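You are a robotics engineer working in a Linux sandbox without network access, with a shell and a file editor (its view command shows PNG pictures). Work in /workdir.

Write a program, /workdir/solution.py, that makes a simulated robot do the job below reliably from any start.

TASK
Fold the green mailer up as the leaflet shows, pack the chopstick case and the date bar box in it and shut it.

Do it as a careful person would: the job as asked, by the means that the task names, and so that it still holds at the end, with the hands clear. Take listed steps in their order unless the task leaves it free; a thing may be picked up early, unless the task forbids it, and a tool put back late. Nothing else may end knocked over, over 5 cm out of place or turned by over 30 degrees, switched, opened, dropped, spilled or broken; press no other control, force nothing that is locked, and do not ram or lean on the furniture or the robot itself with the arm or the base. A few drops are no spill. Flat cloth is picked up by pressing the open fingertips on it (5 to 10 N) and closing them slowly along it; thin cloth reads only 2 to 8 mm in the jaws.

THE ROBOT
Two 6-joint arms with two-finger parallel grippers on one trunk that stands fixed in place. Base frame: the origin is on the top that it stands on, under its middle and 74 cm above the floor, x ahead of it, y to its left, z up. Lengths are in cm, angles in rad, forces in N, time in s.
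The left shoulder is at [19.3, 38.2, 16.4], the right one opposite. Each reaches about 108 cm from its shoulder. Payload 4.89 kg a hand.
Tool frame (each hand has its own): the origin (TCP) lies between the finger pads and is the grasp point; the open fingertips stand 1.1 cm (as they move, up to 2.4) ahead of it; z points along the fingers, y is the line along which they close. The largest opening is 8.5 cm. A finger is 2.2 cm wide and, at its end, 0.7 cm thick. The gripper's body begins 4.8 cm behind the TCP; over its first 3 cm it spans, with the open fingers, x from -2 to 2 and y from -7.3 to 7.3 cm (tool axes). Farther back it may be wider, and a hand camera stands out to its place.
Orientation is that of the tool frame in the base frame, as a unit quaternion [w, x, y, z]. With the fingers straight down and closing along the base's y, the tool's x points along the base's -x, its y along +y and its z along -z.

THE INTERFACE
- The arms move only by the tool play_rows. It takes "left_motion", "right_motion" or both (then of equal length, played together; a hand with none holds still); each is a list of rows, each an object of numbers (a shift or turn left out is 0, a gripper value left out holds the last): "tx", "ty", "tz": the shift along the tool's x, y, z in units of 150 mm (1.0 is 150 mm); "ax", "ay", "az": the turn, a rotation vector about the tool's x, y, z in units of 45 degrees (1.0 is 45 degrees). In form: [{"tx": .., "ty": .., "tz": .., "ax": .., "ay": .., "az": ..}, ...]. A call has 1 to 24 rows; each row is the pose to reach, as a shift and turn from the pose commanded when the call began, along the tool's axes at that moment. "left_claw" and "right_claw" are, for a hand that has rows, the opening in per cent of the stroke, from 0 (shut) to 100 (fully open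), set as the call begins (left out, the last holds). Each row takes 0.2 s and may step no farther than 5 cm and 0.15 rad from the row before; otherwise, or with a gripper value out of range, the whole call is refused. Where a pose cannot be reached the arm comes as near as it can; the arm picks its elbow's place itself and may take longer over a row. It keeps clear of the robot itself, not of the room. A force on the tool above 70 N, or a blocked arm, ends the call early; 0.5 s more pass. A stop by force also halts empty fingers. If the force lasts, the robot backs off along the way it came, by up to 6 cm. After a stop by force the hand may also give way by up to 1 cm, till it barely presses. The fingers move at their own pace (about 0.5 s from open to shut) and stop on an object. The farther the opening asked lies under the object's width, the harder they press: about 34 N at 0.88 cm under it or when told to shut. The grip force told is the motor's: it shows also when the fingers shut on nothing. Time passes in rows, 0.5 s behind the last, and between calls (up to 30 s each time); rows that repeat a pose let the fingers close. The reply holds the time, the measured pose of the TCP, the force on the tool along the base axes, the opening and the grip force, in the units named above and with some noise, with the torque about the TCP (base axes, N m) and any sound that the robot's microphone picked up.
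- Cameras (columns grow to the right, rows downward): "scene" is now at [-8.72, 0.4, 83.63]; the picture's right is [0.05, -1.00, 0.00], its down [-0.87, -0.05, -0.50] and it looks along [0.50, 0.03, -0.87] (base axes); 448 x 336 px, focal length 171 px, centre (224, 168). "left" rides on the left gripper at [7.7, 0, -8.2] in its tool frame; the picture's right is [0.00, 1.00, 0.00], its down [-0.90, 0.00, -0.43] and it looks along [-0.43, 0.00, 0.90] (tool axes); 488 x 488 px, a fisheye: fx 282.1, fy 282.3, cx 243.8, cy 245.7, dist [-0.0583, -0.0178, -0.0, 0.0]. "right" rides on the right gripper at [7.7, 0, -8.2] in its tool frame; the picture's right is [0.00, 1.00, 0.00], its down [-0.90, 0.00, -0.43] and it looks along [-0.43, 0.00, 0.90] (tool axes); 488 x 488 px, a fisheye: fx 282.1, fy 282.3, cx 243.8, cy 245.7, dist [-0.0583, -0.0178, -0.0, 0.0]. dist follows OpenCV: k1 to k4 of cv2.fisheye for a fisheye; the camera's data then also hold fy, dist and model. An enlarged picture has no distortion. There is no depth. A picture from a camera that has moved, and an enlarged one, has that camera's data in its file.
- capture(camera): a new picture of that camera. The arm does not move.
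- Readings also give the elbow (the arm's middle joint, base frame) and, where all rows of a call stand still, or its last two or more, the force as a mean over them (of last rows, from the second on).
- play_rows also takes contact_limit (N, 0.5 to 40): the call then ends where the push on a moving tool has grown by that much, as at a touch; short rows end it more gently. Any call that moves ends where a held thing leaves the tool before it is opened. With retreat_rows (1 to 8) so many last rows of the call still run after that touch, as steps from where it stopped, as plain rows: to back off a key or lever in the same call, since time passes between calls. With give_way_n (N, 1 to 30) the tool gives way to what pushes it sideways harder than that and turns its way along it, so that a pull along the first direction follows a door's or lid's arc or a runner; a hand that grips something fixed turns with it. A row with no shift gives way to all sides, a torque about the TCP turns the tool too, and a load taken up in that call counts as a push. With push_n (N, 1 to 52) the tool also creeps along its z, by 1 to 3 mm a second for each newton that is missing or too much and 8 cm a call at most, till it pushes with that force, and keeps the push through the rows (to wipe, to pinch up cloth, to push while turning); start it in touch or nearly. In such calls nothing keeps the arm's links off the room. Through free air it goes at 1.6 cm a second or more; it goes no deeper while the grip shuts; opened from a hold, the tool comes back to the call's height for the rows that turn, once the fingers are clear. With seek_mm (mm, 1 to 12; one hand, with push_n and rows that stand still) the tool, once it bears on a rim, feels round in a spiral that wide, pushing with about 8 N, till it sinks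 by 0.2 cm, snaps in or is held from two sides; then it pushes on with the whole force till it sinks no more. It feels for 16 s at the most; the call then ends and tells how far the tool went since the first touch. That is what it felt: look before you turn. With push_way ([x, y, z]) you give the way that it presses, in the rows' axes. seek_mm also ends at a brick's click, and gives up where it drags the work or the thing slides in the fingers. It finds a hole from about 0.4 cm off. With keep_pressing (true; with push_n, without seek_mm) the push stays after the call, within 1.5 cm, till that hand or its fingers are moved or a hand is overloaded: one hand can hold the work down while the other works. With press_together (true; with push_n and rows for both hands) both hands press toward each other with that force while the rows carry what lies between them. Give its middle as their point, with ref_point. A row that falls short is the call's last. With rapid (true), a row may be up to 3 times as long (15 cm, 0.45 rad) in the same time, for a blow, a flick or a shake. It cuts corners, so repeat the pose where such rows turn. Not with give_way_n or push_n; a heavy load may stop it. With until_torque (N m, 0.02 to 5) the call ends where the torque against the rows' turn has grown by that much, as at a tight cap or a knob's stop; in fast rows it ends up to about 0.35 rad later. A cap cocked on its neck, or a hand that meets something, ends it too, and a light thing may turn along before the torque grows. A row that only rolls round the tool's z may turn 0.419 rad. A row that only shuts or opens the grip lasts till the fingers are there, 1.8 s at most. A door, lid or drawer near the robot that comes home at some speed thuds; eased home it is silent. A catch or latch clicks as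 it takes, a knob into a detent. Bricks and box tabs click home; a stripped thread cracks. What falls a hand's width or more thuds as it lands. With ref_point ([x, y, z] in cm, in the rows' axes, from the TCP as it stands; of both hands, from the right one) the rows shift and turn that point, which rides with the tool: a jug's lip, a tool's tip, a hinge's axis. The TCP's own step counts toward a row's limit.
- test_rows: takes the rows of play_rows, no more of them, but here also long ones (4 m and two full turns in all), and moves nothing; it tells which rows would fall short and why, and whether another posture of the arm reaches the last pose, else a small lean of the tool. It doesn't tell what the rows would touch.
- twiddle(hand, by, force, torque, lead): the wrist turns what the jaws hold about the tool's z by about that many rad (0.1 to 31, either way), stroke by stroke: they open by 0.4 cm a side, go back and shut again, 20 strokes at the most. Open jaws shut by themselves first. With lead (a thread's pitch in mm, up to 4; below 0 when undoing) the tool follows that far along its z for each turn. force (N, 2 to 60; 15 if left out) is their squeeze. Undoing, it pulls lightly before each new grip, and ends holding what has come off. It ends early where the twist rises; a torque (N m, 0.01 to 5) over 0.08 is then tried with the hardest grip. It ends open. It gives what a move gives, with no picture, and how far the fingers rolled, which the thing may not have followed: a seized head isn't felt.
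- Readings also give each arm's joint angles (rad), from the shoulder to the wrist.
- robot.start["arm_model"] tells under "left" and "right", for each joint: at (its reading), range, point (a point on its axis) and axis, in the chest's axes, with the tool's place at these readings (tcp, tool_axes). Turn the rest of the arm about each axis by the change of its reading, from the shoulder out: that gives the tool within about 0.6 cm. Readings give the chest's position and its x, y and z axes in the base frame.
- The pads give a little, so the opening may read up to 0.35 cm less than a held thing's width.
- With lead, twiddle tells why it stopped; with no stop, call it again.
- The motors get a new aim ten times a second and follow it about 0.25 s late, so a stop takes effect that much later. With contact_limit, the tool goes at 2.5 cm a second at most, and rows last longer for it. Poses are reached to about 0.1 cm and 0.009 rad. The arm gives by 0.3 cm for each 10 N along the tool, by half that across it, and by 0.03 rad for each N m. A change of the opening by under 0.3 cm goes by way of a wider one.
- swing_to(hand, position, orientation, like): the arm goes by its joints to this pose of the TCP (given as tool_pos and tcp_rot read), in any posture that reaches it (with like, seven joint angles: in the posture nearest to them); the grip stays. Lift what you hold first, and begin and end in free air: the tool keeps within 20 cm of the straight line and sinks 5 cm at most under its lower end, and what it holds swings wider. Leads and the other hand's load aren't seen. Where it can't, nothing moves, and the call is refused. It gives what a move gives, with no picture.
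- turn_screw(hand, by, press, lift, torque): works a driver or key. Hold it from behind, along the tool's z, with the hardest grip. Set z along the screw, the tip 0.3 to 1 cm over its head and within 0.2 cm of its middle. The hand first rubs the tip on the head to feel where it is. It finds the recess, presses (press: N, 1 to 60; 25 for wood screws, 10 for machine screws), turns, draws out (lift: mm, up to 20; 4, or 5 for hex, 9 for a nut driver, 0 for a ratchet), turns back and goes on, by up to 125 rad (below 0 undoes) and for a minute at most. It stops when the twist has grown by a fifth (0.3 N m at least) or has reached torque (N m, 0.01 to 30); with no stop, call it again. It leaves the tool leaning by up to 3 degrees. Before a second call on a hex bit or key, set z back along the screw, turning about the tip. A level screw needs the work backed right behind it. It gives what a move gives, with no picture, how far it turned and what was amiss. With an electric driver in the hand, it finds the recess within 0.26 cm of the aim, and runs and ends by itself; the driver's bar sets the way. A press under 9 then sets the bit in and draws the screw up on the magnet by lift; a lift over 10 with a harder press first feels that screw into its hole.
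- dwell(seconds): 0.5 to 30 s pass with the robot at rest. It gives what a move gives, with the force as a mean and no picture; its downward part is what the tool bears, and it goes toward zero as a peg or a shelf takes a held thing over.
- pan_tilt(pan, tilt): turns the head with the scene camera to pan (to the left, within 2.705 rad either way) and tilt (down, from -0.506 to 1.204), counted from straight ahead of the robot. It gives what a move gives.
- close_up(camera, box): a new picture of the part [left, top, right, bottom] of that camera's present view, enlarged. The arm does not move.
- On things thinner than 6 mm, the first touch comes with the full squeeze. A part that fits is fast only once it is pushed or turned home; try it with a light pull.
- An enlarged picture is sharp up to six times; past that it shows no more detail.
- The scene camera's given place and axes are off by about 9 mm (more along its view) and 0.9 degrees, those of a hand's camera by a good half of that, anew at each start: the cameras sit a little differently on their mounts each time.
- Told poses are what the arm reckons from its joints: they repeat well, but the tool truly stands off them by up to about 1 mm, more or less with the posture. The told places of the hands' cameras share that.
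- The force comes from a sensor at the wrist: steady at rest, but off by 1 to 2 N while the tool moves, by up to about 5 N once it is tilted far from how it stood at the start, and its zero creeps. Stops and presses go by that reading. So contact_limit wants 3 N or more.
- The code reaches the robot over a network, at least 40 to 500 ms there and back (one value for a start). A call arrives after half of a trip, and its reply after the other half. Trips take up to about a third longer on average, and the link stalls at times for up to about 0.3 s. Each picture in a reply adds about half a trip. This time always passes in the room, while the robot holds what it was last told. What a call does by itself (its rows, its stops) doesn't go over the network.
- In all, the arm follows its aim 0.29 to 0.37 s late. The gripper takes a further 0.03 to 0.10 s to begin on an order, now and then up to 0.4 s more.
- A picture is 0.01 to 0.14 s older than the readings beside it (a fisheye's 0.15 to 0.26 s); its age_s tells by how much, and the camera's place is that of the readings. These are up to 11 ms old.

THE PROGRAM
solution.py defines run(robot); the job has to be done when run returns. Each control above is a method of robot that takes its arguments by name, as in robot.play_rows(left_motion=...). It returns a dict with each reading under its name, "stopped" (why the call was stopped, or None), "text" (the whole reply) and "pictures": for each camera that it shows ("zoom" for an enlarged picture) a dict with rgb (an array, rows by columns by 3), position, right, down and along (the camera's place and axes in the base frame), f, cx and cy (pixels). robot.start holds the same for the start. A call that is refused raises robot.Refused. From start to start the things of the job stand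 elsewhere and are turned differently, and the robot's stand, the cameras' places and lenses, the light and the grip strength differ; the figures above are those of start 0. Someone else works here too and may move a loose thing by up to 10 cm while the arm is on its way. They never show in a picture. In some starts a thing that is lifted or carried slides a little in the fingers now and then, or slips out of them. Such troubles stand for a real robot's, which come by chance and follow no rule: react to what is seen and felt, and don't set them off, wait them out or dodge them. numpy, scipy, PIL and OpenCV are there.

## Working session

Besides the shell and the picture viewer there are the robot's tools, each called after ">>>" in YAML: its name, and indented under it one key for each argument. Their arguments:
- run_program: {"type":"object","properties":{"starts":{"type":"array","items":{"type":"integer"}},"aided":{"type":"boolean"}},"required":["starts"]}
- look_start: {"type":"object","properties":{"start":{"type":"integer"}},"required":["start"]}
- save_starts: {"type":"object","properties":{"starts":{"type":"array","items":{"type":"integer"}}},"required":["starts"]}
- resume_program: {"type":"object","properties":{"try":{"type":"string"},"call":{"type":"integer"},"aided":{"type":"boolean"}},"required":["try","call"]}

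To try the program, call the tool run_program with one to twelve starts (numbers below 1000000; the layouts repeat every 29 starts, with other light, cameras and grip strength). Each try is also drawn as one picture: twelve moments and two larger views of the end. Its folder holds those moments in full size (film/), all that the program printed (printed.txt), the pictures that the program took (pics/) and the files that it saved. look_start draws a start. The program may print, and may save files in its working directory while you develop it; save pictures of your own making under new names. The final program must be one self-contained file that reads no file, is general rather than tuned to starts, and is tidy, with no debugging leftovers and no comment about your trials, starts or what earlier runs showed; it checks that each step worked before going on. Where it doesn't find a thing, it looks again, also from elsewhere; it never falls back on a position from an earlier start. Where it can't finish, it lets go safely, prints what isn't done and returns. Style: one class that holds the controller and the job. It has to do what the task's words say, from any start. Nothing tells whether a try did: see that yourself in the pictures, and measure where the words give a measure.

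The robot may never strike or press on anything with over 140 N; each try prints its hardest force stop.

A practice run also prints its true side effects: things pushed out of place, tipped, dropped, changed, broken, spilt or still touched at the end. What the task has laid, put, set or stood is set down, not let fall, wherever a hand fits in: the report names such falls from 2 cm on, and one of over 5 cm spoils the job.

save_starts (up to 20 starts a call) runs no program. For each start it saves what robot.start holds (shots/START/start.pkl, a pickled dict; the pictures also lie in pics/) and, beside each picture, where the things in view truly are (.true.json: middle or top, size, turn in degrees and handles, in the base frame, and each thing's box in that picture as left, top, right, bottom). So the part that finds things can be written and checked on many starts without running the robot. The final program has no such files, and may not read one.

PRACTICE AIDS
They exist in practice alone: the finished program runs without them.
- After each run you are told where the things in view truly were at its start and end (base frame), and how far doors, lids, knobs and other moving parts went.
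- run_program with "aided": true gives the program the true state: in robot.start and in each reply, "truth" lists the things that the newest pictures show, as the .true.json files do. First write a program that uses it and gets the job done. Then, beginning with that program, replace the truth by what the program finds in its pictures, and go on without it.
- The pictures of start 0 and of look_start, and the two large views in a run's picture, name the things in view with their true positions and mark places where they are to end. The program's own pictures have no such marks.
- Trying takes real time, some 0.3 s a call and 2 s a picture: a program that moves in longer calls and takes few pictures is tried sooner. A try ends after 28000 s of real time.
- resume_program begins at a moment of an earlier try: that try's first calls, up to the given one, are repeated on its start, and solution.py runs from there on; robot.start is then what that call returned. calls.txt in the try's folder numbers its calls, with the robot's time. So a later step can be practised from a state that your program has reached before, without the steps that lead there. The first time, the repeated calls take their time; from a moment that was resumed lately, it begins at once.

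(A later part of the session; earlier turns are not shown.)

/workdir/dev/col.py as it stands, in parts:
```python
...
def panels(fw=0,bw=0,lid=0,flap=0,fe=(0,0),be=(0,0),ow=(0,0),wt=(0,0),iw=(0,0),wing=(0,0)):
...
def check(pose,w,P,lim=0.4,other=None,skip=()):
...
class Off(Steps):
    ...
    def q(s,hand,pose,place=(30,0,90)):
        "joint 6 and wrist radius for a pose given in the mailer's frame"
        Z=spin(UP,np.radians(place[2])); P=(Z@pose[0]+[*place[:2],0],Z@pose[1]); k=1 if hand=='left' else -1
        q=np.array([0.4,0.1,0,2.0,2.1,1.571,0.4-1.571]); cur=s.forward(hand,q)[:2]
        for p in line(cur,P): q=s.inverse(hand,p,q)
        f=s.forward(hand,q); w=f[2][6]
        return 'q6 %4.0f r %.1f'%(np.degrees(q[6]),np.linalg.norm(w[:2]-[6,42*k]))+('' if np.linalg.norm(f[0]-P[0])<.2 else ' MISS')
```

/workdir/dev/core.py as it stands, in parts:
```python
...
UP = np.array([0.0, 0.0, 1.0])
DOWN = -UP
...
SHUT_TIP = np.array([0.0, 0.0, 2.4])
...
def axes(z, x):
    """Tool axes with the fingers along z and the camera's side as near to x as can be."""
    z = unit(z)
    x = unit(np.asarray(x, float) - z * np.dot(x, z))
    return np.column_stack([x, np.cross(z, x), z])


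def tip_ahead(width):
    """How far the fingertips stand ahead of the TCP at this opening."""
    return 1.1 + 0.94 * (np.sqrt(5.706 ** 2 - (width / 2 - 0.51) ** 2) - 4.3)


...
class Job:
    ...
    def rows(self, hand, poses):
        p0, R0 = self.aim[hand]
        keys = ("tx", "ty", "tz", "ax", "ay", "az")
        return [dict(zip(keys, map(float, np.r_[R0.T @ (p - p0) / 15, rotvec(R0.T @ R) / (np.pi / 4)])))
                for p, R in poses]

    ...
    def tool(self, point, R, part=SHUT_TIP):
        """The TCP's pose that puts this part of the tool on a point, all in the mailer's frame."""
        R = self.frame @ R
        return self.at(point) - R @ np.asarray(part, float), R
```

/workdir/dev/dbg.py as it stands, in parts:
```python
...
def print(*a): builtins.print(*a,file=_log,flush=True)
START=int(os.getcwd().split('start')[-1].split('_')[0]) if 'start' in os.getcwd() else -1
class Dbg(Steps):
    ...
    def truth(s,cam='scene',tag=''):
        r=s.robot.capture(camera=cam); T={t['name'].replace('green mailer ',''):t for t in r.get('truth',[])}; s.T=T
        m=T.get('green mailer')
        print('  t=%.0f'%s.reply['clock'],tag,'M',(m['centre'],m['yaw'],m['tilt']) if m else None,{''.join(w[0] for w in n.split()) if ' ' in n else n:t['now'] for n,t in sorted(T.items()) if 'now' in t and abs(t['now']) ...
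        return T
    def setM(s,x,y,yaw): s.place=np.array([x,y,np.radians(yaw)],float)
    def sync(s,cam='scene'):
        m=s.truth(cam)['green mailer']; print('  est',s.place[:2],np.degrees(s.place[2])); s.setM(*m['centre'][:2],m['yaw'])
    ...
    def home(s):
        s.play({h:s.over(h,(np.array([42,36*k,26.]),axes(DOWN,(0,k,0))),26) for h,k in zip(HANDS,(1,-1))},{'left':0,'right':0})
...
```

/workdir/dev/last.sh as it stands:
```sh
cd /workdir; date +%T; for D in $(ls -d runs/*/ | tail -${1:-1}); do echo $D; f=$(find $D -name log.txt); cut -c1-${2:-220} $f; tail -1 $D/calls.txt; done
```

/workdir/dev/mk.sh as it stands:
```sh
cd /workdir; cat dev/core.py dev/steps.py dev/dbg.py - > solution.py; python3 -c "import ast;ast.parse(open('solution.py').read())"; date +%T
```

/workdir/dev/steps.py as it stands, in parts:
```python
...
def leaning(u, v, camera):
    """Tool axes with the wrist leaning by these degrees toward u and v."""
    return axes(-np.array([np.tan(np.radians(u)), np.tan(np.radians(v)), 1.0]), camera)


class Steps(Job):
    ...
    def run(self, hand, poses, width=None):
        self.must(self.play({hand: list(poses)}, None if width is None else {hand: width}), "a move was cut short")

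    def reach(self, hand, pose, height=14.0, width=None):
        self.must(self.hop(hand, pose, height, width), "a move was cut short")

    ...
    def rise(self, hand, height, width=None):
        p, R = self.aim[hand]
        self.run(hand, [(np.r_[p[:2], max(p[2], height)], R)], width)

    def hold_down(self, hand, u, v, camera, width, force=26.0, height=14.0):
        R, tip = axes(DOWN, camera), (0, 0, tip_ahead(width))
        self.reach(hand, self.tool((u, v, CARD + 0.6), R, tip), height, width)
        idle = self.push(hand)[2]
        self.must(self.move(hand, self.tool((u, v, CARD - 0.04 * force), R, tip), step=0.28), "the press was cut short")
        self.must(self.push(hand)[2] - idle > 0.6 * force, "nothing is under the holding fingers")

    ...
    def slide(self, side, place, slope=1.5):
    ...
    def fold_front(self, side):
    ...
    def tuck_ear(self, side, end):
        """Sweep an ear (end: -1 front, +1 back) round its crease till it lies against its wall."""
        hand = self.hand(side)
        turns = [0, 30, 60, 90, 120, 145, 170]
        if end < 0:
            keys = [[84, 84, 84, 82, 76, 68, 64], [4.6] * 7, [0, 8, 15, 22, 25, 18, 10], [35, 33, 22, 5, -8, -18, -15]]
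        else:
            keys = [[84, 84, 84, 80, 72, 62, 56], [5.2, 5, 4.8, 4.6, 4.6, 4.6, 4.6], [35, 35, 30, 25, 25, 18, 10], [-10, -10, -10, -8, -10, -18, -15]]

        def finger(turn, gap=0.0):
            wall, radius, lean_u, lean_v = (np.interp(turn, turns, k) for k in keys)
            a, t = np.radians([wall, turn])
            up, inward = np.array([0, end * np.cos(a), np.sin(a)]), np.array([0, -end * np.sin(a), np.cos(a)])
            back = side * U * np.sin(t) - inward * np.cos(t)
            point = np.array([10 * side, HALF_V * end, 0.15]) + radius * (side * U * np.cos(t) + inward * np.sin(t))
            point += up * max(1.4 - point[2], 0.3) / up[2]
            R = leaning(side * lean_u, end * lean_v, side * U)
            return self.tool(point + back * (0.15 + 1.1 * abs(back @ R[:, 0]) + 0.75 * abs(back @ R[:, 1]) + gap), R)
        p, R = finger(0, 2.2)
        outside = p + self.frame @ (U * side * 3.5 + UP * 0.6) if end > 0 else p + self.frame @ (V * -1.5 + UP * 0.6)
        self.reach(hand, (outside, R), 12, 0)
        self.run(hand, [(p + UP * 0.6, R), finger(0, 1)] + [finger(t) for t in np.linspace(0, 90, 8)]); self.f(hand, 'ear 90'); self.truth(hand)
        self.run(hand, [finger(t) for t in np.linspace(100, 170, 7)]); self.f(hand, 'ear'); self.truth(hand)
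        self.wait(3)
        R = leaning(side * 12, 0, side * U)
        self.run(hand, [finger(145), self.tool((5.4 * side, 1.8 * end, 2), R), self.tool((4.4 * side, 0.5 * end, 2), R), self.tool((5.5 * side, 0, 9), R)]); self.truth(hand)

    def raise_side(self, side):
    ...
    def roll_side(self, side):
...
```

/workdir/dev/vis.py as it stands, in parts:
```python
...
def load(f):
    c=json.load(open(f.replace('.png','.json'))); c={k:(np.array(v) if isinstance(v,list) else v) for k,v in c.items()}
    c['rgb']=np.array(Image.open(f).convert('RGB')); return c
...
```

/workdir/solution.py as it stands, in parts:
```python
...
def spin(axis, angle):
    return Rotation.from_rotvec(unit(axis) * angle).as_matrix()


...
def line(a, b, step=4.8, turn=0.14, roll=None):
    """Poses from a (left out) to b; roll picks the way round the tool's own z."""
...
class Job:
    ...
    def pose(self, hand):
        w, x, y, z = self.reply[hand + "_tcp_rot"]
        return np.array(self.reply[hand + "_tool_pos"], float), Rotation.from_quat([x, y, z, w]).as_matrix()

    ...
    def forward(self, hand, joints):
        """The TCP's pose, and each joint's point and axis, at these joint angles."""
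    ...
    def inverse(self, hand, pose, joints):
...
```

View /workdir/start0/pics/000_scene.png

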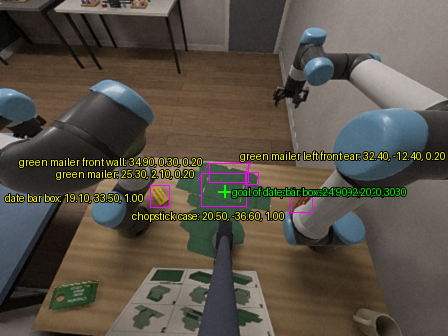

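View /workdir/runs/021_start0/film.png

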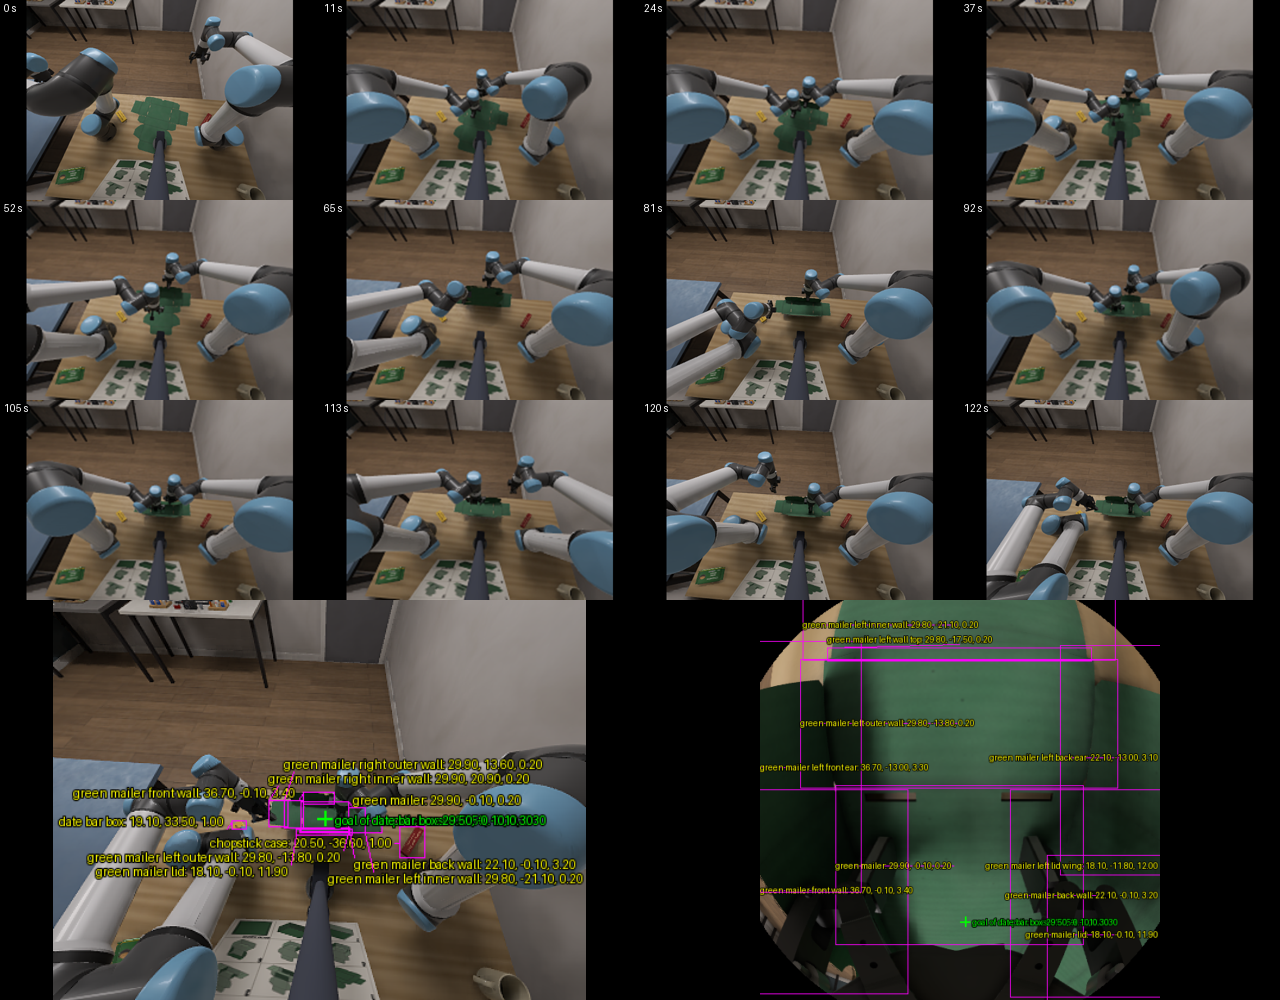

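```bash
cd /workdir && ls tmp pics | head -80; python3 - <<'E'
import json
t=json.load(open('shots/0/pics/000_scene.true.json')) if __import__('os').path.exists('shots/0/pics/000_scene.true.json') else None
print(json.dumps(t)[:3000])
E
ls shots/0 shots/0/pics
```

```text
pics:

tmp:
e1.py
g.png
m.png
mont.py
{"time_s": 0.0, "things": [{"name": "green mailer", "centre": [25.3, 2.1, 0.2], "size": [20.6, 12.8, 0.3], "yaw": 79.0, "tilt": 0, "foot_top_z": [0.0, 0.3], "box": [201, 173, 246, 206]}, {"name": "chopstick case", "centre": [20.5, -36.6, 1.0], "size": [14.0, 3.4, 1.9], "yaw": 145.0, "tilt": 0, "foot_top_z": [0.0, 1.9], "box": [291, 190, 312, 212]}, {"name": "green mailer inside", "top": [24.9, 2.2, 0.3], "size": [16.2, 10.1], "yaw": 79.0}, {"name": "date bar box", "centre": [19.1, 33.5, 1.0], "size": [10.5, 4.6, 2.0], "yaw": 45.0, "tilt": 0, "foot_top_z": [0.0, 2.0], "box": [150, 185, 169, 207]}, {"name": "green mailer left front ear", "centre": [32.4, -12.4, 0.2], "handles": [[31.6, -14.6, 0.2]], "moves": "turns", "axis": [-0.98, 0.19, 0.0], "pivot": [33.1, -9.6, 0.2], "now": -0.0, "shut_open": [90.0, 0.0], "box": [245, 172, 258, 184]}, {"name": "green mailer front wall", "centre": [34.9, 0.3, 0.2], "moves": "turns", "axis": [-0.19, -0.98, 0.0], "pivot": [31.6, 0.9, 0.2], "now": 0.0, "shut_open": [90.0, 0.0], "box": [209, 163, 248, 182]}]}
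shots/0:
pics
start.pkl

shots/0/pics:
000_left.json
000_left.png
000_left.true.json
000_right.json
000_right.png
000_right.true.json
000_scene.json
000_scene.png
000_scene.true.json
```

```bash
cd /workdir && cat > tmp/e2.py <<'E'
import sys; sys.path.insert(0,'/workdir/dev')
from col import *
b=Off()
def earpose(s,e,wall,ang,lu,lv,r=4.6,z=1.4,gap=0):
    a,t=np.radians([wall,ang]); up=np.array([0,e*np.cos(a),np.sin(a)]); inw=np.array([0,-e*np.sin(a),np.cos(a)]); out=s*U
    d=out*np.cos(t)+inw*np.sin(t); n=out*np.sin(t)-inw*np.cos(t)
    q=np.array([s*10,e*6.4,0.15])+d*r; q=q+up*(max(z,q[2]+0.3)-q[2])/up[2]
    R=leaning(s*lu,lv,s*U); half=0.15+1.1*abs(n@R[:,0])+0.75*abs(n@R[:,1])
    return b.tool(q+n*(half+gap),R)
hold=(b.tool((-6.5,0,.3),axes(DOWN,-U),(0,0,tip_ahead(7))),7)
P=panels(fw=83,bw=65)
for u,v,z,lu,lv in ((19,9.5,12,0,0),(19,9.5,2,0,0),(19,9.5,2,10,0),(18,10,2,15,0),(17,10,1.6,20,0),(16,9.5,1.4,25,0),(16,9.5,1.4,20,10),(16,9.5,1.4,30,-5),(15.4,9.5,1.4,30,0),(15.4,9.5,1.4,25,5),(15.4,8.5,1.4,30,0),(15.4,8.5,1.4,35,-10)):
    p=b.tool((u,v,z),leaning(lu,lv,U)); print((u,v,z,lu,lv),b.q('left',p),b.q('left',p,(32,0,90)),check(p,0,P,other=hold))
print('back')
for ang,wall,lu,lv,r in ((0,65,30,0,5.4),(0,84,30,0,5.4),(0,84,30,-10,5.2),(30,84,30,-10,5.0),(60,84,30,-10,4.8),(90,80,25,-8,4.6),(120,72,25,-10,4.6),(145,62,18,-18,4.6),(170,56,10,-15,4.6)):
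    p=earpose(1,1,wall,ang,lu,lv,r); print(ang,np.round(p[0]+p[1]@SHUT_TIP,1),b.q('left',p),check(p,0,panels(fw=83,bw=wall,be=(0,ang)),other=hold))
E
python3 tmp/e2.py
```

```text
(19, 9.5, 12, 0, 0) q6  -62 r 27.2 q6  -64 r 28.3 
(19, 9.5, 2, 0, 0) q6  -62 r 27.2 q6  -64 r 28.3 
(19, 9.5, 2, 10, 0) q6  -73 r 24.8 q6  -75 r 26.0 
(18, 10, 2, 15, 0) q6  -76 r 24.2 q6  -78 r 25.4 
(17, 10, 1.6, 20, 0) q6  -80 r 23.9 q6  -81 r 25.1 
(16, 9.5, 1.4, 25, 0) q6  -84 r 23.9 q6  -85 r 25.1 pad/be+ 0.10
(16, 9.5, 1.4, 20, 10) q6  -73 r 23.6 q6  -75 r 24.6 pad/be+ 0.26, box/wing+ 0.21
(16, 9.5, 1.4, 30, -5) q6  -93 r 23.7 q6  -92 r 25.1 pad/be+ 0.14
(15.4, 9.5, 1.4, 30, 0) q6  -90 r 23.3 q6  -90 r 24.6 pad/be+ -0.11
(15.4, 9.5, 1.4, 25, 5) q6  -81 r 23.6 q6  -82 r 24.8 pad/be+ 0.01, box/wing+ 0.30
(15.4, 8.5, 1.4, 30, 0) q6  -90 r 24.0 q6  -90 r 25.3 pad/be+ -0.13
(15.4, 8.5, 1.4, 35, -10) q6  -97 r 24.8 q6  -96 r 26.3 pad/be+ -0.09
back
0 [15.4  7.9  1. ] q6  -90 r 24.3 pad/be+ -0.14, fol/be+ 0.21
0 [15.4  7.5  1.3] q6  -90 r 24.6 pad/be+ -0.14, fol/be+ 0.18, knk/be+ 0.37
0 [15.2  7.5  1.3] q6  -89 r 26.6 pad/be+ -0.14, fol/be+ 0.01
30 [15.   5.2  1.3] q6  -89 r 28.4 pad/be+ -0.14, pad/ow+ 0.31, knk/be+ 0.24
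60 [13.6  3.1  1.3] q6  -85 r 30.9 pad/be+ -0.00, pad/ow+ 0.36
90 [11.1  1.9  1.4] q6  -76 r 34.0 pad/be+ -0.00
120 [8.8 2.1 1.9] q6  -71 r 35.9 pad/be+ -0.00
145 [6.8 3.5 2.1] q6  -65 r 39.5 pad/be+ -0.00
170 [5.6 5.7 1.8] q6  -57 r 40.5 pad/be+ -0.00
```

```bash
cd /workdir && python3 - <<'E'
s=open('dev/steps.py').read()
s=s.replace("[35, 35, 30, 25, 25, 18, 10], [-10, -10, -10, -8, -10, -18, -15]]","[29, 30, 30, 25, 25, 18, 10], [-10, -10, -10, -8, -10, -18, -15]]")
s=s.replace("""        outside = p + self.frame @ (U * side * 3.5 + UP * 0.6) if end > 0 else p + self.frame @ (V * -1.5 + UP * 0.6)
        self.reach(hand, (outside, R), 12, 0)
""","""        outside = self.tool((19 * side, 9.3, 2), leaning(8 * side, -5, side * U)) if end > 0 else (p + self.frame @ (V * -1.5 + UP * 0.6), R)
        self.reach(hand, outside, 12, 0)
""")
open('dev/steps.py','w').write(s)
E
bash dev/mk.sh <<'E'
def main(b,robot):
    b.sync()
    b.tuck_ear(1,1); b.tuck_ear(1,-1)
    b.rise('right',11); b.hold_down('right',-6,0,-U,4,24,11)
    b.raise_side(1); b.roll_side(1)
    b.run('left',[b.aim['left']]*3,4); b.truth('left'); b.rise('left',16); b.truth()
E
```

```text
13:58:35
```

>>> resume_program:
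  try: "021_start0"
  call: 59
  aided: true

```text
start 0: the program ran to its end; ended at 124 s after 4 calls; force stops 0; side effects: parcel is still touched; picture: runs/022_start0/film.png
truly, at the start (base frame, cm): green mailer middle [25.3, 2.1, 0.2], turned 79.0 degrees; chopstick case middle [20.5, -36.6, 1.0], turned 145.0 degrees; green mailer inside top [24.9, 2.2, 0.3], turned 79.0 degrees; date bar box middle [19.1, 33.5, 1.0], turned 45.0 degrees; green mailer left front ear middle [32.4, -12.4, 0.2], turned to -0.0 degrees (shut 90.0, open 0.0); green mailer front wall middle [34.9, 0.3, 0.2], turned to 0.0 degrees (shut 90.0, open 0.0)
truly, at the end (base frame, cm): green mailer middle [29.9, -0.1, 0.2], turned 90.0 degrees; chopstick case middle [20.5, -36.6, 1.0], turned 145.0 degrees; green mailer inside top [29.5, -0.1, 0.3], turned 90.0 degrees; date bar box middle [19.1, 33.5, 1.0], turned 45.0 degrees; green mailer right back ear middle [22.1, 12.8, 3.1], turned to 0.2 degrees (shut 90.0, open 0.0); green mailer left outer wall middle [29.8, -13.8, 0.2], turned to 0.0 degrees (shut 90.0, open 0.0); green mailer front wall middle [36.7, -0.1, 3.4], turned to 82.0 degrees (shut 90.0, open 0.0); green mailer left front ear middle [36.7, -13.0, 3.3], turned to -0.7 degrees (shut 90.0, open 0.0); green mailer right wall top middle [29.9, 17.3, 0.2], turned to -0.0 degrees (shut 90.0, open 0.0); green mailer left back ear middle [22.1, -13.0, 3.1], turned to 0.1 degrees (shut 90.0, open 0.0); green mailer back wall middle [22.1, -0.1, 3.2], turned to 65.4 degrees (shut 90.0, open 0.0); green mailer right inner wall middle [29.9, 20.9, 0.2], turned to -0.0 degrees (shut 90.0, open 0.0); green mailer right outer wall middle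 [29.9, 13.6, 0.2], turned to 0.1 degrees (shut 90.0, open 0.0); green mailer left wall top middle [29.8, -17.5, 0.2], turned to -0.0 degrees (shut 90.0, open 0.0); green mailer left inner wall middle [29.8, -21.1, 0.2], turned to -0.0 degrees (shut 90.0, open 0.0); green mailer left lid wing middle [18.1, -11.8, 12.0], turned to 0.1 degrees (shut 90.0, open 0.0)
truly, parts that move: green mailer left front ear turns from 90 (shut) to 0 (open) degrees: -0 at the start, -11.8 to -0 on the way, -0.7 at the end; green mailer front wall turns from 90 (shut) to 0 (open) degrees: 0 at the start, 0 to 140.6 on the way, 82 at the end; green mailer right lid wing turns from 90 (shut) to 0 (open) degrees: 1.4 at the start, 1.4 to 1.4 on the way, 1.4 at the end; green mailer left outer wall turns from 90 (shut) to 0 (open) degrees: 0.4 at the start, 0 to 0.4 on the way, 0 at the end; green mailer right back ear turns from 90 (shut) to 0 (open) degrees: 0.2 at the start, 0.2 to 0.2 on the way, 0.2 at the end; green mailer back wall turns from 90 (shut) to 0 (open) degrees: 66.7 at the start, 65.4 to 66.7 on the way, 65.4 at the end; green mailer left wall top turns from 90 (shut) to 0 (open) degrees: -0 at the start, -0 to -0 on the way, -0 at the end; green mailer left back ear turns from 90 (shut) to 0 (open) degrees: 0.1 at the start, 0.1 to 0.1 on the way, 0.1 at the end
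```

```bash
cd /workdir && bash dev/last.sh 1 200
```

```text
14:00:30
runs/022_start0/
  t=120  M ([29.9, -0.1, 0.2], 90.0, 0) {'bw': 65.4, 'fw': 82.5}
  est [0. 0.] 0.0
  !! left hand out of reach, approa row 2 (row 2: the arm would meet the robot's body; short by 0.6 cm and 0.07 rad)
FAILED a move was cut short
 l tip [17.14  9.42  1.8 ] err [0. 0. 0.] F [ 2.   0.5 -0.5] w 0.0
 r tip [-6.45 -0.03  0.24] err [ 0.   -0.01 -0.01] F [-4.3  1.6 20.3] w 7.31
  t=123  M ([29.9, -0.1, 0.2], 90.0, 0) {'bw': 65.4, 'fw': 82.0, 'rlw': 1.4}
63 123.5 s capture
```

```bash
cd /workdir && bash dev/mk.sh <<'E'
def main(b,robot):
    b.sync()
    b.slide(-1,(32.5,0,np.pi/2))
    b.fold_front(-1); b.truth()
    b.reach('right',b.tool((-22,-8,14),axes(DOWN,-U))); b.rise('left',14); b.reach('left',b.tool((22,-8,14),axes(DOWN,U)))
    b.hold_down('right',-6.5,0,-U,7,22); b.sync()
    b.tuck_ear(1,1); b.tuck_ear(1,-1)
    b.rise('right',11); b.hold_down('right',-6,0,-U,4,24,11)
    b.raise_side(1); b.roll_side(1)
    b.run('left',[b.aim['left']]*3,4); b.truth('left'); b.rise('left',16); b.truth()
E
```

```text
14:00:51
```

>>> resume_program:
  try: "020_start0"
  call: 41
  aided: true

```text
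start 0: the program ran to its end; ended at 125 s after 22 calls; force stops 0; side effects: parcel is still touched; picture: runs/023_start0/film.png
truly, at the start (base frame, cm): green mailer middle [25.3, 2.1, 0.2], turned 79.0 degrees; chopstick case middle [20.5, -36.6, 1.0], turned 145.0 degrees; green mailer inside top [24.9, 2.2, 0.3], turned 79.0 degrees; date bar box middle [19.1, 33.5, 1.0], turned 45.0 degrees; green mailer left front ear middle [32.4, -12.4, 0.2], turned to -0.0 degrees (shut 90.0, open 0.0); green mailer front wall middle [34.9, 0.3, 0.2], turned to 0.0 degrees (shut 90.0, open 0.0)
truly, at the end (base frame, cm): green mailer middle [32.5, -0.1, 0.2], turned 90.0 degrees; chopstick case middle [20.5, -36.6, 1.0], turned 145.0 degrees; green mailer inside top [32.1, -0.1, 0.3], turned 90.0 degrees; date bar box middle [19.1, 33.5, 1.0], turned 45.0 degrees; green mailer right back ear middle [24.8, 12.8, 3.1], turned to 0.8 degrees (shut 90.0, open 0.0); green mailer left outer wall middle [32.4, -13.8, 0.2], turned to 0.0 degrees (shut 90.0, open 0.0); green mailer front wall middle [39.4, -0.1, 3.4], turned to 80.7 degrees (shut 90.0, open 0.0); green mailer left front ear middle [39.4, -12.9, 3.3], turned to -0.6 degrees (shut 90.0, open 0.0); green mailer right wall top middle [32.5, 17.3, 0.2], turned to -0.0 degrees (shut 90.0, open 0.0); green mailer back wall middle [24.7, -0.1, 3.2], turned to 65.6 degrees (shut 90.0, open 0.0); green mailer left back ear middle [24.7, -12.9, 3.1], turned to 0.1 degrees (shut 90.0, open 0.0); green mailer right outer wall middle [32.5, 13.6, 0.2], turned to 0.1 degrees (shut 90.0, open 0.0); green mailer right inner wall middle [32.5, 21.0, 0.2], turned to -0.0 degrees (shut 90.0,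 open 0.0); green mailer left wall top middle [32.4, -17.5, 0.2], turned to -0.0 degrees (shut 90.0, open 0.0); green mailer left inner wall middle [32.4, -21.1, 0.2], turned to -0.0 degrees (shut 90.0, open 0.0); green mailer left lid wing middle [20.7, -11.8, 12.0], turned to 0.1 degrees (shut 90.0, open 0.0)
truly, parts that move: green mailer left front ear turns from 90 (shut) to 0 (open) degrees: -0 at the start, -12.4 to -0 on the way, -0.6 at the end; green mailer front wall turns from 90 (shut) to 0 (open) degrees: 0 at the start, 0 to 140.9 on the way, 80.7 at the end; green mailer right lid wing turns from 90 (shut) to 0 (open) degrees: 1.4 at the start, 1.4 to 1.4 on the way, 1.4 at the end; green mailer left outer wall turns from 90 (shut) to 0 (open) degrees: 0.4 at the start, 0 to 0.4 on the way, 0 at the end; green mailer right back ear turns from 90 (shut) to 0 (open) degrees: 0.2 at the start, 0.2 to 0.8 on the way, 0.8 at the end; green mailer back wall turns from 90 (shut) to 0 (open) degrees: 66.7 at the start, 65.6 to 66.7 on the way, 65.6 at the end; green mailer left wall top turns from 90 (shut) to 0 (open) degrees: -0 at the start, -0 to -0 on the way, -0 at the end; green mailer left back ear turns from 90 (shut) to 0 (open) degrees: 0.1 at the start, 0.1 to 0.1 on the way, 0.1 at the end
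```

```bash
cd /workdir && bash dev/last.sh 1 200
```

```text
14:02:34
runs/023_start0/
  t=80  M ([29.9, -0.1, 0.2], 90.0, 0) {'bw': 66.7, 'fw': 89.2, 'rlw': 1.4}
  est [0. 0.] 0.0
over r tip [-5.97 -3.22  3.92] err [ 0.03 -0.22  0.3 ] F [-0.8 -6.9  6.5] w 0.0
  t=97  M ([32.5, -0.1, 0.2], 90.0, 0) {'bw': 65.7, 'fw': 140.0, 'lfe': -9.3, 'rfe': -9.3, 'rlw': 1.4}
  t=108  M ([32.4, -0.1, 0.2], 90.0, 0) {'bw': 65.7, 'fw': 83.2, 'rlw': 1.4}
STOP stopped in row 3 (left hand): the held thing left the tool; the commanded pose is now the measured one
  t=121  M ([32.4, -0.1, 0.2], 90.0, 0) {'bw': 65.6, 'fw': 81.2}
  est [32.5  0. ] 90.0
  !! left hand out of reach, approa row 3 (row 3: the arm would meet the robot's body; short by 0.3 cm and 0.035 rad)
FAILED a move was cut short
 l tip [15.59  9.69  1.72] err [0. 0. 0.] F [ 2.4  0.7 -0.6] w 0.0
 r tip [-6.3  -0.18  0.22] err [ 0.1  -0.09  0.7 ] F [-3.7  2.7 21.4] w 7.31
  t=124  M ([32.5, -0.1, 0.2], 90.0, 0) {'bw': 65.6, 'fw': 80.7, 'rlw': 1.4}
63 124.5 s capture
```

```bash
cd /workdir && cat > tmp/e3.py <<'E'
import sys; sys.path.insert(0,'/workdir/dev')
from col import *
b=Off()
def info(hand,pose,place):
    Z=spin(UP,np.radians(place[2])); P=(Z@pose[0]+[*place[:2],0],Z@pose[1]); k=1 if hand=='left' else -1
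    q=np.array([0.4,0.1,0,2.0,2.1,1.571,0.4-1.571]); cur=b.forward(hand,q)[:2]
    for p in line(cur,P): q=b.inverse(hand,p,q)
    f=b.forward(hand,q); pts=f[2]
    def seg(p,a,c):
        t=np.clip((p-a)@(c-a)/((c-a)@(c-a)),0,1); return np.linalg.norm(p-a-t*(c-a))
    return np.round(np.degrees(q)),[round(np.linalg.norm(p[:2]-[6,42*k]),1) for p in pts[4:]],np.round(pts[4:,2],1),[round(seg(p,pts[1],pts[3]),1) for p in pts[4:]]
if __name__=='__main__':
  for tip,l,pl in (((18.88,7.92,10.4),(33,-10),(29.9,-.1,90)),((17.14,9.42,1.8),(22,-8.3),(29.9,-.1,90)),((15.59,9.69,1.72),(27,-10),(32.5,-.1,90)),((19,9.3,2),(8,-5),(29.9,-.1,90))):
    print(info('left',b.tool(tip,leaning(*l,U)),pl))
E
python3 tmp/e3.py; grep -n "test_rows" -r runs/*/solution.py | head -3
```

```text
(array([ -14.,  -45.,    0.,  151.,   88.,   61., -106.]), [np.float64(7.7), np.float64(15.4), np.float64(23.3)], array([35.6, 35.6, 24.2]), [np.float64(21.5), np.float64(19.1), np.float64(17.0)])
(array([  5., -26.,   0., 160., 128.,  68., -84.]), [np.float64(9.4), np.float64(16.4), np.float64(25.1)], array([27.3, 27.3, 17. ]), [np.float64(17.1), np.float64(13.3), np.float64(18.6)])
(array([  3., -18.,   0., 158., 132.,  63., -87.]), [np.float64(11.8), np.float64(17.9), np.float64(27.2)], array([26.6, 26.6, 16.3]), [np.float64(18.0), np.float64(14.5), np.float64(20.8)])
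(array([ 18., -23.,   0., 156., 131.,  81., -72.]), [np.float64(12.0), np.float64(18.0), np.float64(26.3)], array([28.7, 28.7, 18.4]), [np.float64(19.0), np.float64(15.9), np.float64(21.7)])
runs/015_start0/solution.py:104:        r=robot.test_rows(**{h+'_motion':b.rows(h,poses)}); print(tag,'|',r['text'].replace('\n',' / ')); return r
```

```bash
cd /workdir && bash dev/mk.sh <<'E'
def main(b,robot):
    b.home(); b.setM(30,0,90)
    b.reach('left',b.tool((18,-4,14),axes(DOWN,U)))
    rng=np.random.default_rng(START); out=[]
    for k in range(330):
        tip=(rng.uniform(8,34),rng.uniform(-4,22),rng.uniform(1.5,16)); l=(rng.uniform(-15,55),rng.uniform(-35,30))
        cam=[U,U,U,V,-V,-U][k%6]
        pose=b.tool(tip,leaning(*l,cam))
        try:
            r=robot.test_rows(left_motion=b.rows('left',[pose])); t=r['text']
        except robot.Refused as e: t='REF'+str(e)
        out.append((tip,l,cam,pose,t))
    pickle.dump((out,b.reply['left_joint angles'],b.model),open('reach.pkl','wb'))
    for o in out[:6]: print(o[4])
E
```

```text
14:03:14
```

>>> run_program:
  starts: [0,29]
  aided: true

```text
start 0: the program ran to its end; ended at 42 s after 332 calls; force stops 0; side effects: none; picture: runs/024_start0/film.png
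truly, at the start (base frame, cm): green mailer middle [25.3, 2.1, 0.2], turned 79.0 degrees; chopstick case middle [20.5, -36.6, 1.0], turned 145.0 degrees; green mailer inside top [24.9, 2.2, 0.3], turned 79.0 degrees; date bar box middle [19.1, 33.5, 1.0], turned 45.0 degrees; green mailer left front ear middle [32.4, -12.4, 0.2], turned to -0.0 degrees (shut 90.0, open 0.0); green mailer front wall middle [34.9, 0.3, 0.2], turned to 0.0 degrees (shut 90.0, open 0.0)
truly, at the end (base frame, cm): green mailer middle [25.3, 2.1, 0.2], turned 79.0 degrees; chopstick case middle [20.5, -36.6, 1.0], turned 145.0 degrees; green mailer inside top [24.9, 2.2, 0.3], turned 79.0 degrees; date bar box middle [19.1, 33.5, 1.0], turned 45.0 degrees; green mailer right wall top middle [28.6, 19.2, 0.2], turned to 0.0 degrees (shut 90.0, open 0.0); green mailer right front ear middle [37.2, 12.9, 0.2], turned to -0.0 degrees (shut 90.0, open 0.0); green mailer right outer wall middle [27.9, 15.5, 0.2], turned to 0.0 degrees (shut 90.0, open 0.0); green mailer right inner wall middle [29.2, 22.7, 0.2], turned to 0.0 degrees (shut 90.0, open 0.0); green mailer right back ear middle [18.3, 16.5, 0.2], turned to 0.0 degrees (shut 90.0, open 0.0); green mailer front wall middle [34.9, 0.3, 0.2], turned to 0.0 degrees (shut 90.0, open 0.0); green mailer back wall middle [15.7, 3.9, 0.2], turned to -0.0 degrees (shut 90.0, open 0.0); green mailer right lid wing middle [8.4, 17.2, 0.2], turned to 0.0 degrees (shut 90.0, open 0.0); green mailer lid middle [6.3, 5.7, 0.2], turned to -0.0 degrees (shut 90.0, open 0.0); green mailer left front ear middle [32.4, -12.4, 0.2], turned to -0.0 degrees (shut 90.0, open 0.0); green mailer left outer wall middle [22.8, -11.4, 0.2], turned to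 0.0 degrees (shut 90.0, open 0.0); green mailer left inner wall middle [21.4, -18.6, 0.2], turned to 0.0 degrees (shut 90.0, open 0.0)
truly, parts that move: green mailer left front ear turns from 90 (shut) to 0 (open) degrees: -0 at the start, -0 to -0 on the way, -0 at the end; green mailer front wall turns from 90 (shut) to 0 (open) degrees: 0 at the start, 0 to 0 on the way, 0 at the end; green mailer right inner wall turns from 90 (shut) to 0 (open) degrees: 0 at the start, 0 to 0 on the way, 0 at the end; green mailer right wall top turns from 90 (shut) to 0 (open) degrees: 0 at the start, 0 to 0 on the way, 0 at the end; green mailer right front ear turns from 90 (shut) to 0 (open) degrees: -0 at the start, -0 to -0 on the way, -0 at the end; green mailer right outer wall turns from 90 (shut) to 0 (open) degrees: 0 at the start, 0 to 0 on the way, 0 at the end; green mailer left inner wall turns from 90 (shut) to 0 (open) degrees: 0 at the start, 0 to 0 on the way, 0 at the end; green mailer left wall top turns from 90 (shut) to 0 (open) degrees: 0 at the start, 0 to 0 on the way, 0 at the end

start 29: the program ran to its end; ended at 21 s after 332 calls; force stops 0; side effects: none; picture: runs/024_start29/film.png
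truly, at the start (base frame, cm): green mailer middle [25.3, 2.1, 0.2], turned 79.0 degrees; chopstick case middle [20.5, -36.6, 1.0], turned 145.0 degrees; green mailer inside top [24.9, 2.2, 0.3], turned 79.0 degrees; date bar box middle [19.1, 33.5, 1.0], turned 45.0 degrees
truly, at the end (base frame, cm): green mailer middle [25.3, 2.1, 0.2], turned 79.0 degrees; chopstick case middle [20.5, -36.6, 1.0], turned 145.0 degrees; green mailer inside top [24.9, 2.2, 0.3], turned 79.0 degrees; date bar box middle [19.1, 33.5, 1.0], turned 45.0 degrees; green mailer right wall top middle [28.6, 19.2, 0.2], turned to 0.0 degrees (shut 90.0, open 0.0); green mailer right front ear middle [37.2, 12.9, 0.2], turned to -0.0 degrees (shut 90.0, open 0.0); green mailer right outer wall middle [27.9, 15.5, 0.2], turned to 0.0 degrees (shut 90.0, open 0.0); green mailer right inner wall middle [29.2, 22.7, 0.2], turned to 0.0 degrees (shut 90.0, open 0.0); green mailer right back ear middle [18.3, 16.5, 0.2], turned to 0.0 degrees (shut 90.0, open 0.0); green mailer front wall middle [34.9, 0.3, 0.2], turned to 0.0 degrees (shut 90.0, open 0.0); green mailer back wall middle [15.7, 3.9, 0.2], turned to -0.0 degrees (shut 90.0, open 0.0); green mailer right lid wing middle [8.4, 17.2, 0.2], turned to 0.0 degrees (shut 90.0, open 0.0); green mailer lid middle [6.3, 5.7, 0.2], turned to -0.0 degrees (shut 90.0, open 0.0); green mailer left front ear middle [32.4, -12.4, 0.2], turned to -0.0 degrees (shut 90.0, open 0.0); green mailer left outer wall middle [22.8, -11.4, 0.2], turned to 0.0 degrees (shut 90.0, open 0.0); green mailer left inner wall middle [21.4, -18.6, 0.2], turned to 0.0 degrees (shut 90.0, open 0.0)
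truly, parts that move: green mailer right inner wall turns from 90 (shut) to 0 (open) degrees: 0 at the start, 0 to 0 on the way, 0 at the end; green mailer right wall top turns from 90 (shut) to 0 (open) degrees: 0 at the start, 0 to 0 on the way, 0 at the end; green mailer right front ear turns from 90 (shut) to 0 (open) degrees: -0 at the start, -0 to -0 on the way, -0 at the end; green mailer right outer wall turns from 90 (shut) to 0 (open) degrees: 0 at the start, 0 to 0 on the way, 0 at the end; green mailer left front ear turns from 90 (shut) to 0 (open) degrees: -0 at the start, -0 to -0 on the way, -0 at the end; green mailer right back ear turns from 90 (shut) to 0 (open) degrees: 0 at the start, 0 to 0 on the way, 0 at the end; green mailer left outer wall turns from 90 (shut) to 0 (open) degrees: 0 at the start, 0 to 0 on the way, 0 at the end; green mailer front wall turns from 90 (shut) to 0 (open) degrees: 0 at the start, 0 to 0 on the way, 0 at the end
```

```bash
cd /workdir && bash dev/last.sh 1 300
```

```text
14:05:27
runs/024_start29/
every row is in reach
every row is in reach
left hand would fall short: row 1 (row 1: the arm would meet the robot's body; short by 8.9 cm and 0.349 rad; no clear posture reaches the last pose from here)
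every row is in reach
left hand would fall short: row 1 (row 1: joint 6 at its end (1 is at the shoulder); short by 2.9 cm and 0.244 rad; no clear posture reaches the last pose from here; it does with the tool turned by [0.262, 0.0, 0.07] rad about the base axes)
left hand would fall short: row 1 (row 1: joint 6 at its end (1 is at the shoulder); short by 11.6 cm and 1.658 rad; no clear posture reaches the last pose from here; it does with the tool turned by [0.0, 0.262, 0.0] rad about the base axes)
332 21.3 s test_rows
```

```bash
cd /workdir && ls runs/024_start0 runs/024_start29 && cat > tmp/e4.py <<'E'
import sys,pickle,collections; sys.path.insert(0,'/workdir/dev')
from col import *
b=Off(); D=[]
for s in (0,29):
    out,q0,model=pickle.load(open(f'/workdir/runs/024_start{s}/reach.pkl','rb'))
    for tip,l,cam,pose,t in out:
        q=np.array(q0); cur=b.forward('left',q)[:2]
        for p in line(cur,pose): q=b.inverse('left',p,q)
        f=b.forward('left',q)
        kind='ok' if 'every row' in t else 'body' if "robot's body" in t else 'joint' if 'joint' in t else 'other'
        D.append((kind,q,f,np.linalg.norm(f[0]-pose[0]),t))
print(collections.Counter(d[0] for d in D))
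print([d[4][:140] for d in D if d[0]=='other'][:4])
pickle.dump(D,open('/workdir/tmp/reachD.pkl','wb'))
def seg(p,a,c):
    t=np.clip((p-a)@(c-a)/((c-a)@(c-a)),0,1); return np.linalg.norm(p-a-t*(c-a))
S=[d for d in D if d[0] in('ok','body') and d[3]<.2]
y=np.array([d[0]=='body' for d in S]); F={}
for i in (4,5,6):
    F['r%d'%i]=[np.linalg.norm(d[2][2][i][:2]-[6,42]) for d in S]
    F['ua%d'%i]=[seg(d[2][2][i],d[2][2][1],d[2][2][3]) for d in S]
    F['sh%d'%i]=[np.linalg.norm(d[2][2][i]-d[2][2][1]) for d in S]
    F['col%d'%i]=[seg(d[2][2][i],np.array([6,42,0.]),np.array([6,42,18.])) for d in S]
F['elbow']=[-np.degrees(d[1][3]) for d in S]
for k,v in F.items():
    v=np.array(v); e=[(np.sum((v<t)!=y),t) for t in np.sort(v)]; print(k,min(e),len(S),y.sum())
E
python3 tmp/e4.py
```

```text
runs/024_start0:
calls.txt
film
film.png
log.txt
pics
printed.txt
reach.pkl
solution.py

runs/024_start29:
calls.txt
film
film.png
log.txt
pics
printed.txt
reach.pkl
solution.py
Counter({'ok': 310, 'body': 273, 'joint': 76, 'other': 1})
["left hand would fall short: row 1 (row 1: the arm can't take that pose from this posture; short by 5.3 cm and 0.471 rad; no clear posture re"]
r4 (np.int64(68), np.float64(9.865832247873184)) 486 176
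ua4 (np.int64(72), np.float64(18.1150303667188)) 486 176
sh4 (np.int64(72), np.float64(20.55379542202343)) 486 176
col4 (np.int64(71), np.float64(14.423484558261523)) 486 176
r5 (np.int64(68), np.float64(16.627870532329215)) 486 176
ua5 (np.int64(72), np.float64(14.676506908018869)) 486 176
sh5 (np.int64(72), np.float64(15.844700862661417)) 486 176
col5 (np.int64(71), np.float64(19.677082615134193)) 486 176
r6 (np.int64(64), np.float64(22.667283925023657)) 486 176
ua6 (np.int64(44), np.float64(18.61898017471653)) 486 176
sh6 (np.int64(44), np.float64(18.61898017471653)) 486 176
col6 (np.int64(48), np.float64(23.9720871233363)) 486 176
elbow (np.int64(72), np.float64(-158.12441977506478)) 486 176
```

```bash
cd /workdir && cat > tmp/e5.py <<'E'
import sys,pickle; import numpy as np
D=pickle.load(open('/workdir/tmp/reachD.pkl','rb'))
S=[d for d in D if d[0] in('ok','body') and d[3]<.2]
y=np.array([d[0]=='body' for d in S])
def seg(P,a,c):
    t=np.clip((P-a)@(c-a)/((c-a)@(c-a)),0,1); return np.linalg.norm(P-a-t[:,None]*(c-a),axis=1).min()
def L(a,b): return np.linspace(a,b,8)
def feats(d):
    p,R,pts,ax=d[2]; F={}
    mov={'w1':pts[4][None],'w12':L(pts[4],pts[5]),'w1b':L(pts[4],pts[4]+ax[4]*12),'w1c':L(pts[4],pts[4]-ax[4]*12),'w2':pts[5][None],'w2b':L(pts[5],pts[5]+R[:,2]*-6),'w23':L(pts[5],pts[6]),'fl':pts[6][None],'grip':L(pts[6],p-R[:,2]*5),'tip':L(p,p-R[:,2]*5),'cam':(p+R@[7.7,0,-9])[None],'fore':L(pts[3]*.5+pts[4]*.5,pts[4])}
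    sh=pts[1]; c=np.array([6,42,sh[2]]); el=pts[3]; off=(sh-c); el2=el+ (off-((el-c)@ax[1])*ax[1])
    fix={'col':(np.array([6,42,0.]),np.array([6,42,18.])),'base':(np.array([6,42,0.]),np.array([6,42,8.])),'sh':(c,sh),'shp':(sh,sh+[0,0,.01]),'ua':(sh,el2),'ua2':(sh,el),'mast':(np.array([0,0,0.]),np.array([0,0,80.]))}
    for m,P in mov.items():
        for f,(a,b) in fix.items(): F[m+'-'+f]=seg(P,a,b)
    F['elbow']=-np.degrees(d[1][3]); return F
Fs=[feats(d) for d in S]; left=y.copy()
for it in range(5):
    best=None
    for k in Fs[0]:
        v=np.array([f[k] for f in Fs]); t=np.sort(v[~y])[0]; c=(left&(v<t)).sum()
        if best is None or c>best[0]: best=(c,k,t,v)
    left&=~(best[3]<best[2]); print(best[:3],left.sum())
E
python3 tmp/e5.py
```

```text
(np.int64(141), 'w23-ua', np.float64(14.133172704870118)) 35
(np.int64(16), 'grip-sh', np.float64(12.471339115728686)) 19
(np.int64(7), 'cam-sh', np.float64(10.049583475436659)) 12
(np.int64(4), 'grip-base', np.float64(20.054477416134983)) 8
(np.int64(1), 'w1-col', np.float64(14.423484558261523)) 7
```

```bash
cd /workdir && python3 - <<'E'
s=open('dev/col.py').read()
i=s.index("        f=s.forward(hand,q); w=f[2][6]")
s=s[:i]+'''        f=s.forward(hand,q); p,R,pts,ax=f
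        def seg(X,a,c):
            t=np.clip((X-a)@(c-a)/((c-a)@(c-a)),0,1); return np.linalg.norm(X-a-t[:,None]*(c-a),axis=1).min()
        L=lambda a,b:np.linspace(a,b,8); sh=pts[1]; c=np.array([6,42*k,sh[2]]); el=pts[3]; el2=el+(sh-c)-((el-c)@ax[1])*ax[1]; foot=np.array([6,42*k,0.]); grip=L(pts[6],p-R[:,2]*5)
        m=min(seg(L(pts[5],pts[6]),sh,el2)-14.2,seg(grip,c,sh)-12.5,seg((p+R@[7.7,0,-9])[None],c,sh)-10.1,seg(grip,foot,foot+[0,0,8])-20.1,seg(pts[4][None],foot,foot+[0,0,18])-14.4)
        return 'q6 %4.0f m %4.1f'%(np.degrees(q[6]),m)+('' if np.linalg.norm(f[0]-P[0])<.2 else ' MISS')
'''
open('dev/col.py','w').write(s)
E
cat > tmp/e3.py <<'E'
import sys; sys.path.insert(0,'/workdir/dev')
from col import *
b=Off()
for tip,l,pl in (((18.88,7.92,10.4),(33,-10),(29.9,-.1,90)),((17.14,9.42,1.8),(22,-8.3),(29.9,-.1,90)),((15.59,9.69,1.72),(27,-10),(32.5,-.1,90)),((19,9.3,2),(8,-5),(29.9,-.1,90))):
    print(b.q('left',b.tool(tip,leaning(*l,U)),pl))
hold=(b.tool((-6.5,0,.3),axes(DOWN,-U),(0,0,tip_ahead(7))),7)
P=panels(fw=83,bw=65)
for u,v,z in((16,9.6,1.6),(16.6,9.2,1.4)):
  for lu in (10,15,20,25,30):
    for lv in (0,-10,-20):
        p=b.tool((u,v,z),leaning(lu,lv,U)); print((u,v,z,lu,lv),b.q('left',p),b.q('left',p,(32.5,0,90))[-6:],check(p,0,P,other=hold))
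E
python3 tmp/e3.py
```

```text
q6 -106 m  2.4
q6  -84 m -1.2
q6  -87 m  0.2
q6  -72 m  1.6
(16, 9.6, 1.6, 10, 0) q6  -65 m  0.6 m  1.9 pad/be+ -0.13
(16, 9.6, 1.6, 10, -10) q6  -69 m  3.7 m  5.1 pad/be+ -0.14, fol/be+ 0.30
(16, 9.6, 1.6, 10, -20) q6  -73 m  6.9 m  8.4 pad/be+ -0.12, fol/be+ 0.29
(16, 9.6, 1.6, 15, 0) q6  -70 m -1.4 m  0.1 pad/be+ -0.11
(16, 9.6, 1.6, 15, -10) q6  -74 m  2.1 m  3.6 pad/be+ -0.13
(16, 9.6, 1.6, 15, -20) q6  -76 m  5.4 m  7.0 pad/be+ -0.14
(16, 9.6, 1.6, 20, 0) q6  -77 m -3.4 m -1.8 pad/be+ -0.05
(16, 9.6, 1.6, 20, -10) q6  -79 m  0.5 m  2.0 pad/be+ -0.11
(16, 9.6, 1.6, 20, -20) q6  -81 m  4.0 m  5.7 pad/be+ -0.11
(16, 9.6, 1.6, 25, 0) q6  -84 m -5.2 m -3.5 pad/be+ 0.10
(16, 9.6, 1.6, 25, -10) q6  -85 m -1.2 m  0.6 pad/be+ -0.01
(16, 9.6, 1.6, 25, -20) q6  -85 m  2.6 m  4.4 pad/be+ -0.10
(16, 9.6, 1.6, 30, 0) q6  -93 m -6.5 m -5.0 pad/be+ 0.26
(16, 9.6, 1.6, 30, -10) q6  -92 m -2.7 m -0.8 pad/be+ 0.09
(16, 9.6, 1.6, 30, -20) q6  -90 m  1.2 m  3.1 pad/be+ -0.00
(16.6, 9.2, 1.4, 10, 0) q6  -67 m  0.3 m  1.6 pad/be+ -0.14
(16.6, 9.2, 1.4, 10, -10) q6  -71 m  3.5 m  5.0 pad/be+ -0.08
(16.6, 9.2, 1.4, 10, -20) q6  -74 m  6.7 m  8.3 pad/be+ -0.13
(16.6, 9.2, 1.4, 15, 0) q6  -73 m -1.7 m -0.1 pad/be+ 0.11
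(16.6, 9.2, 1.4, 15, -10) q6  -76 m  1.9 m  3.4 pad/be+ 0.03
(16.6, 9.2, 1.4, 15, -20) q6  -78 m  5.3 m  7.0 pad/be+ 0.01
(16.6, 9.2, 1.4, 20, 0) q6  -79 m -3.6 m -2.0 pad/be+ 0.24
(16.6, 9.2, 1.4, 20, -10) q6  -81 m  0.3 m  2.0 pad/be+ 0.14
(16.6, 9.2, 1.4, 20, -20) q6  -82 m  3.9 m  5.7 pad/be+ 0.08
(16.6, 9.2, 1.4, 25, 0) q6  -87 m -5.3 m -3.6 pad/be+ 0.37
(16.6, 9.2, 1.4, 25, -10) q6  -87 m -1.3 m  0.5 pad/be+ 0.26
(16.6, 9.2, 1.4, 25, -20) q6  -87 m  2.6 m  4.4 pad/be+ 0.19
(16.6, 9.2, 1.4, 30, 0) q6  -96 m -6.5 m -5.0 
(16.6, 9.2, 1.4, 30, -10) q6  -94 m -2.7 m -0.8 pad/be+ 0.35
(16.6, 9.2, 1.4, 30, -20) q6  -92 m  1.3 m  3.1 pad/be+ 0.27
```

```bash
cd /workdir && python3 - <<'E'
s=open('dev/steps.py').read()
s=s.replace("[29, 30, 30, 25, 25, 18, 10], [-10, -10, -10, -8, -10, -18, -15]]","[27, 28, 28, 25, 25, 18, 10], [-20, -18, -14, -8, -10, -18, -15]]")
s=s.replace("p, R = finger(0, 2.2)","p, R = finger(0, 2.8 if end > 0 else 2.2)")
s=s.replace("self.tool((19 * side, 9.3, 2), leaning(8 * side, -5, side * U))","self.tool((18.5 * side, 10.2, 2), leaning(10 * side, -20, side * U))")
open('dev/steps.py','w').write(s)
E
bash dev/mk.sh <<'E'
def main(b,robot):
    b.sync()
    b.tuck_ear(1,1); b.tuck_ear(1,-1)
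    b.rise('right',11); b.hold_down('right',-6,0,-U,4,24,11)
    b.raise_side(1); b.roll_side(1)
    b.run('left',[b.aim['left']]*3,4); b.truth('left'); b.rise('left',16); b.truth()
E
```

```text
14:25:36
```

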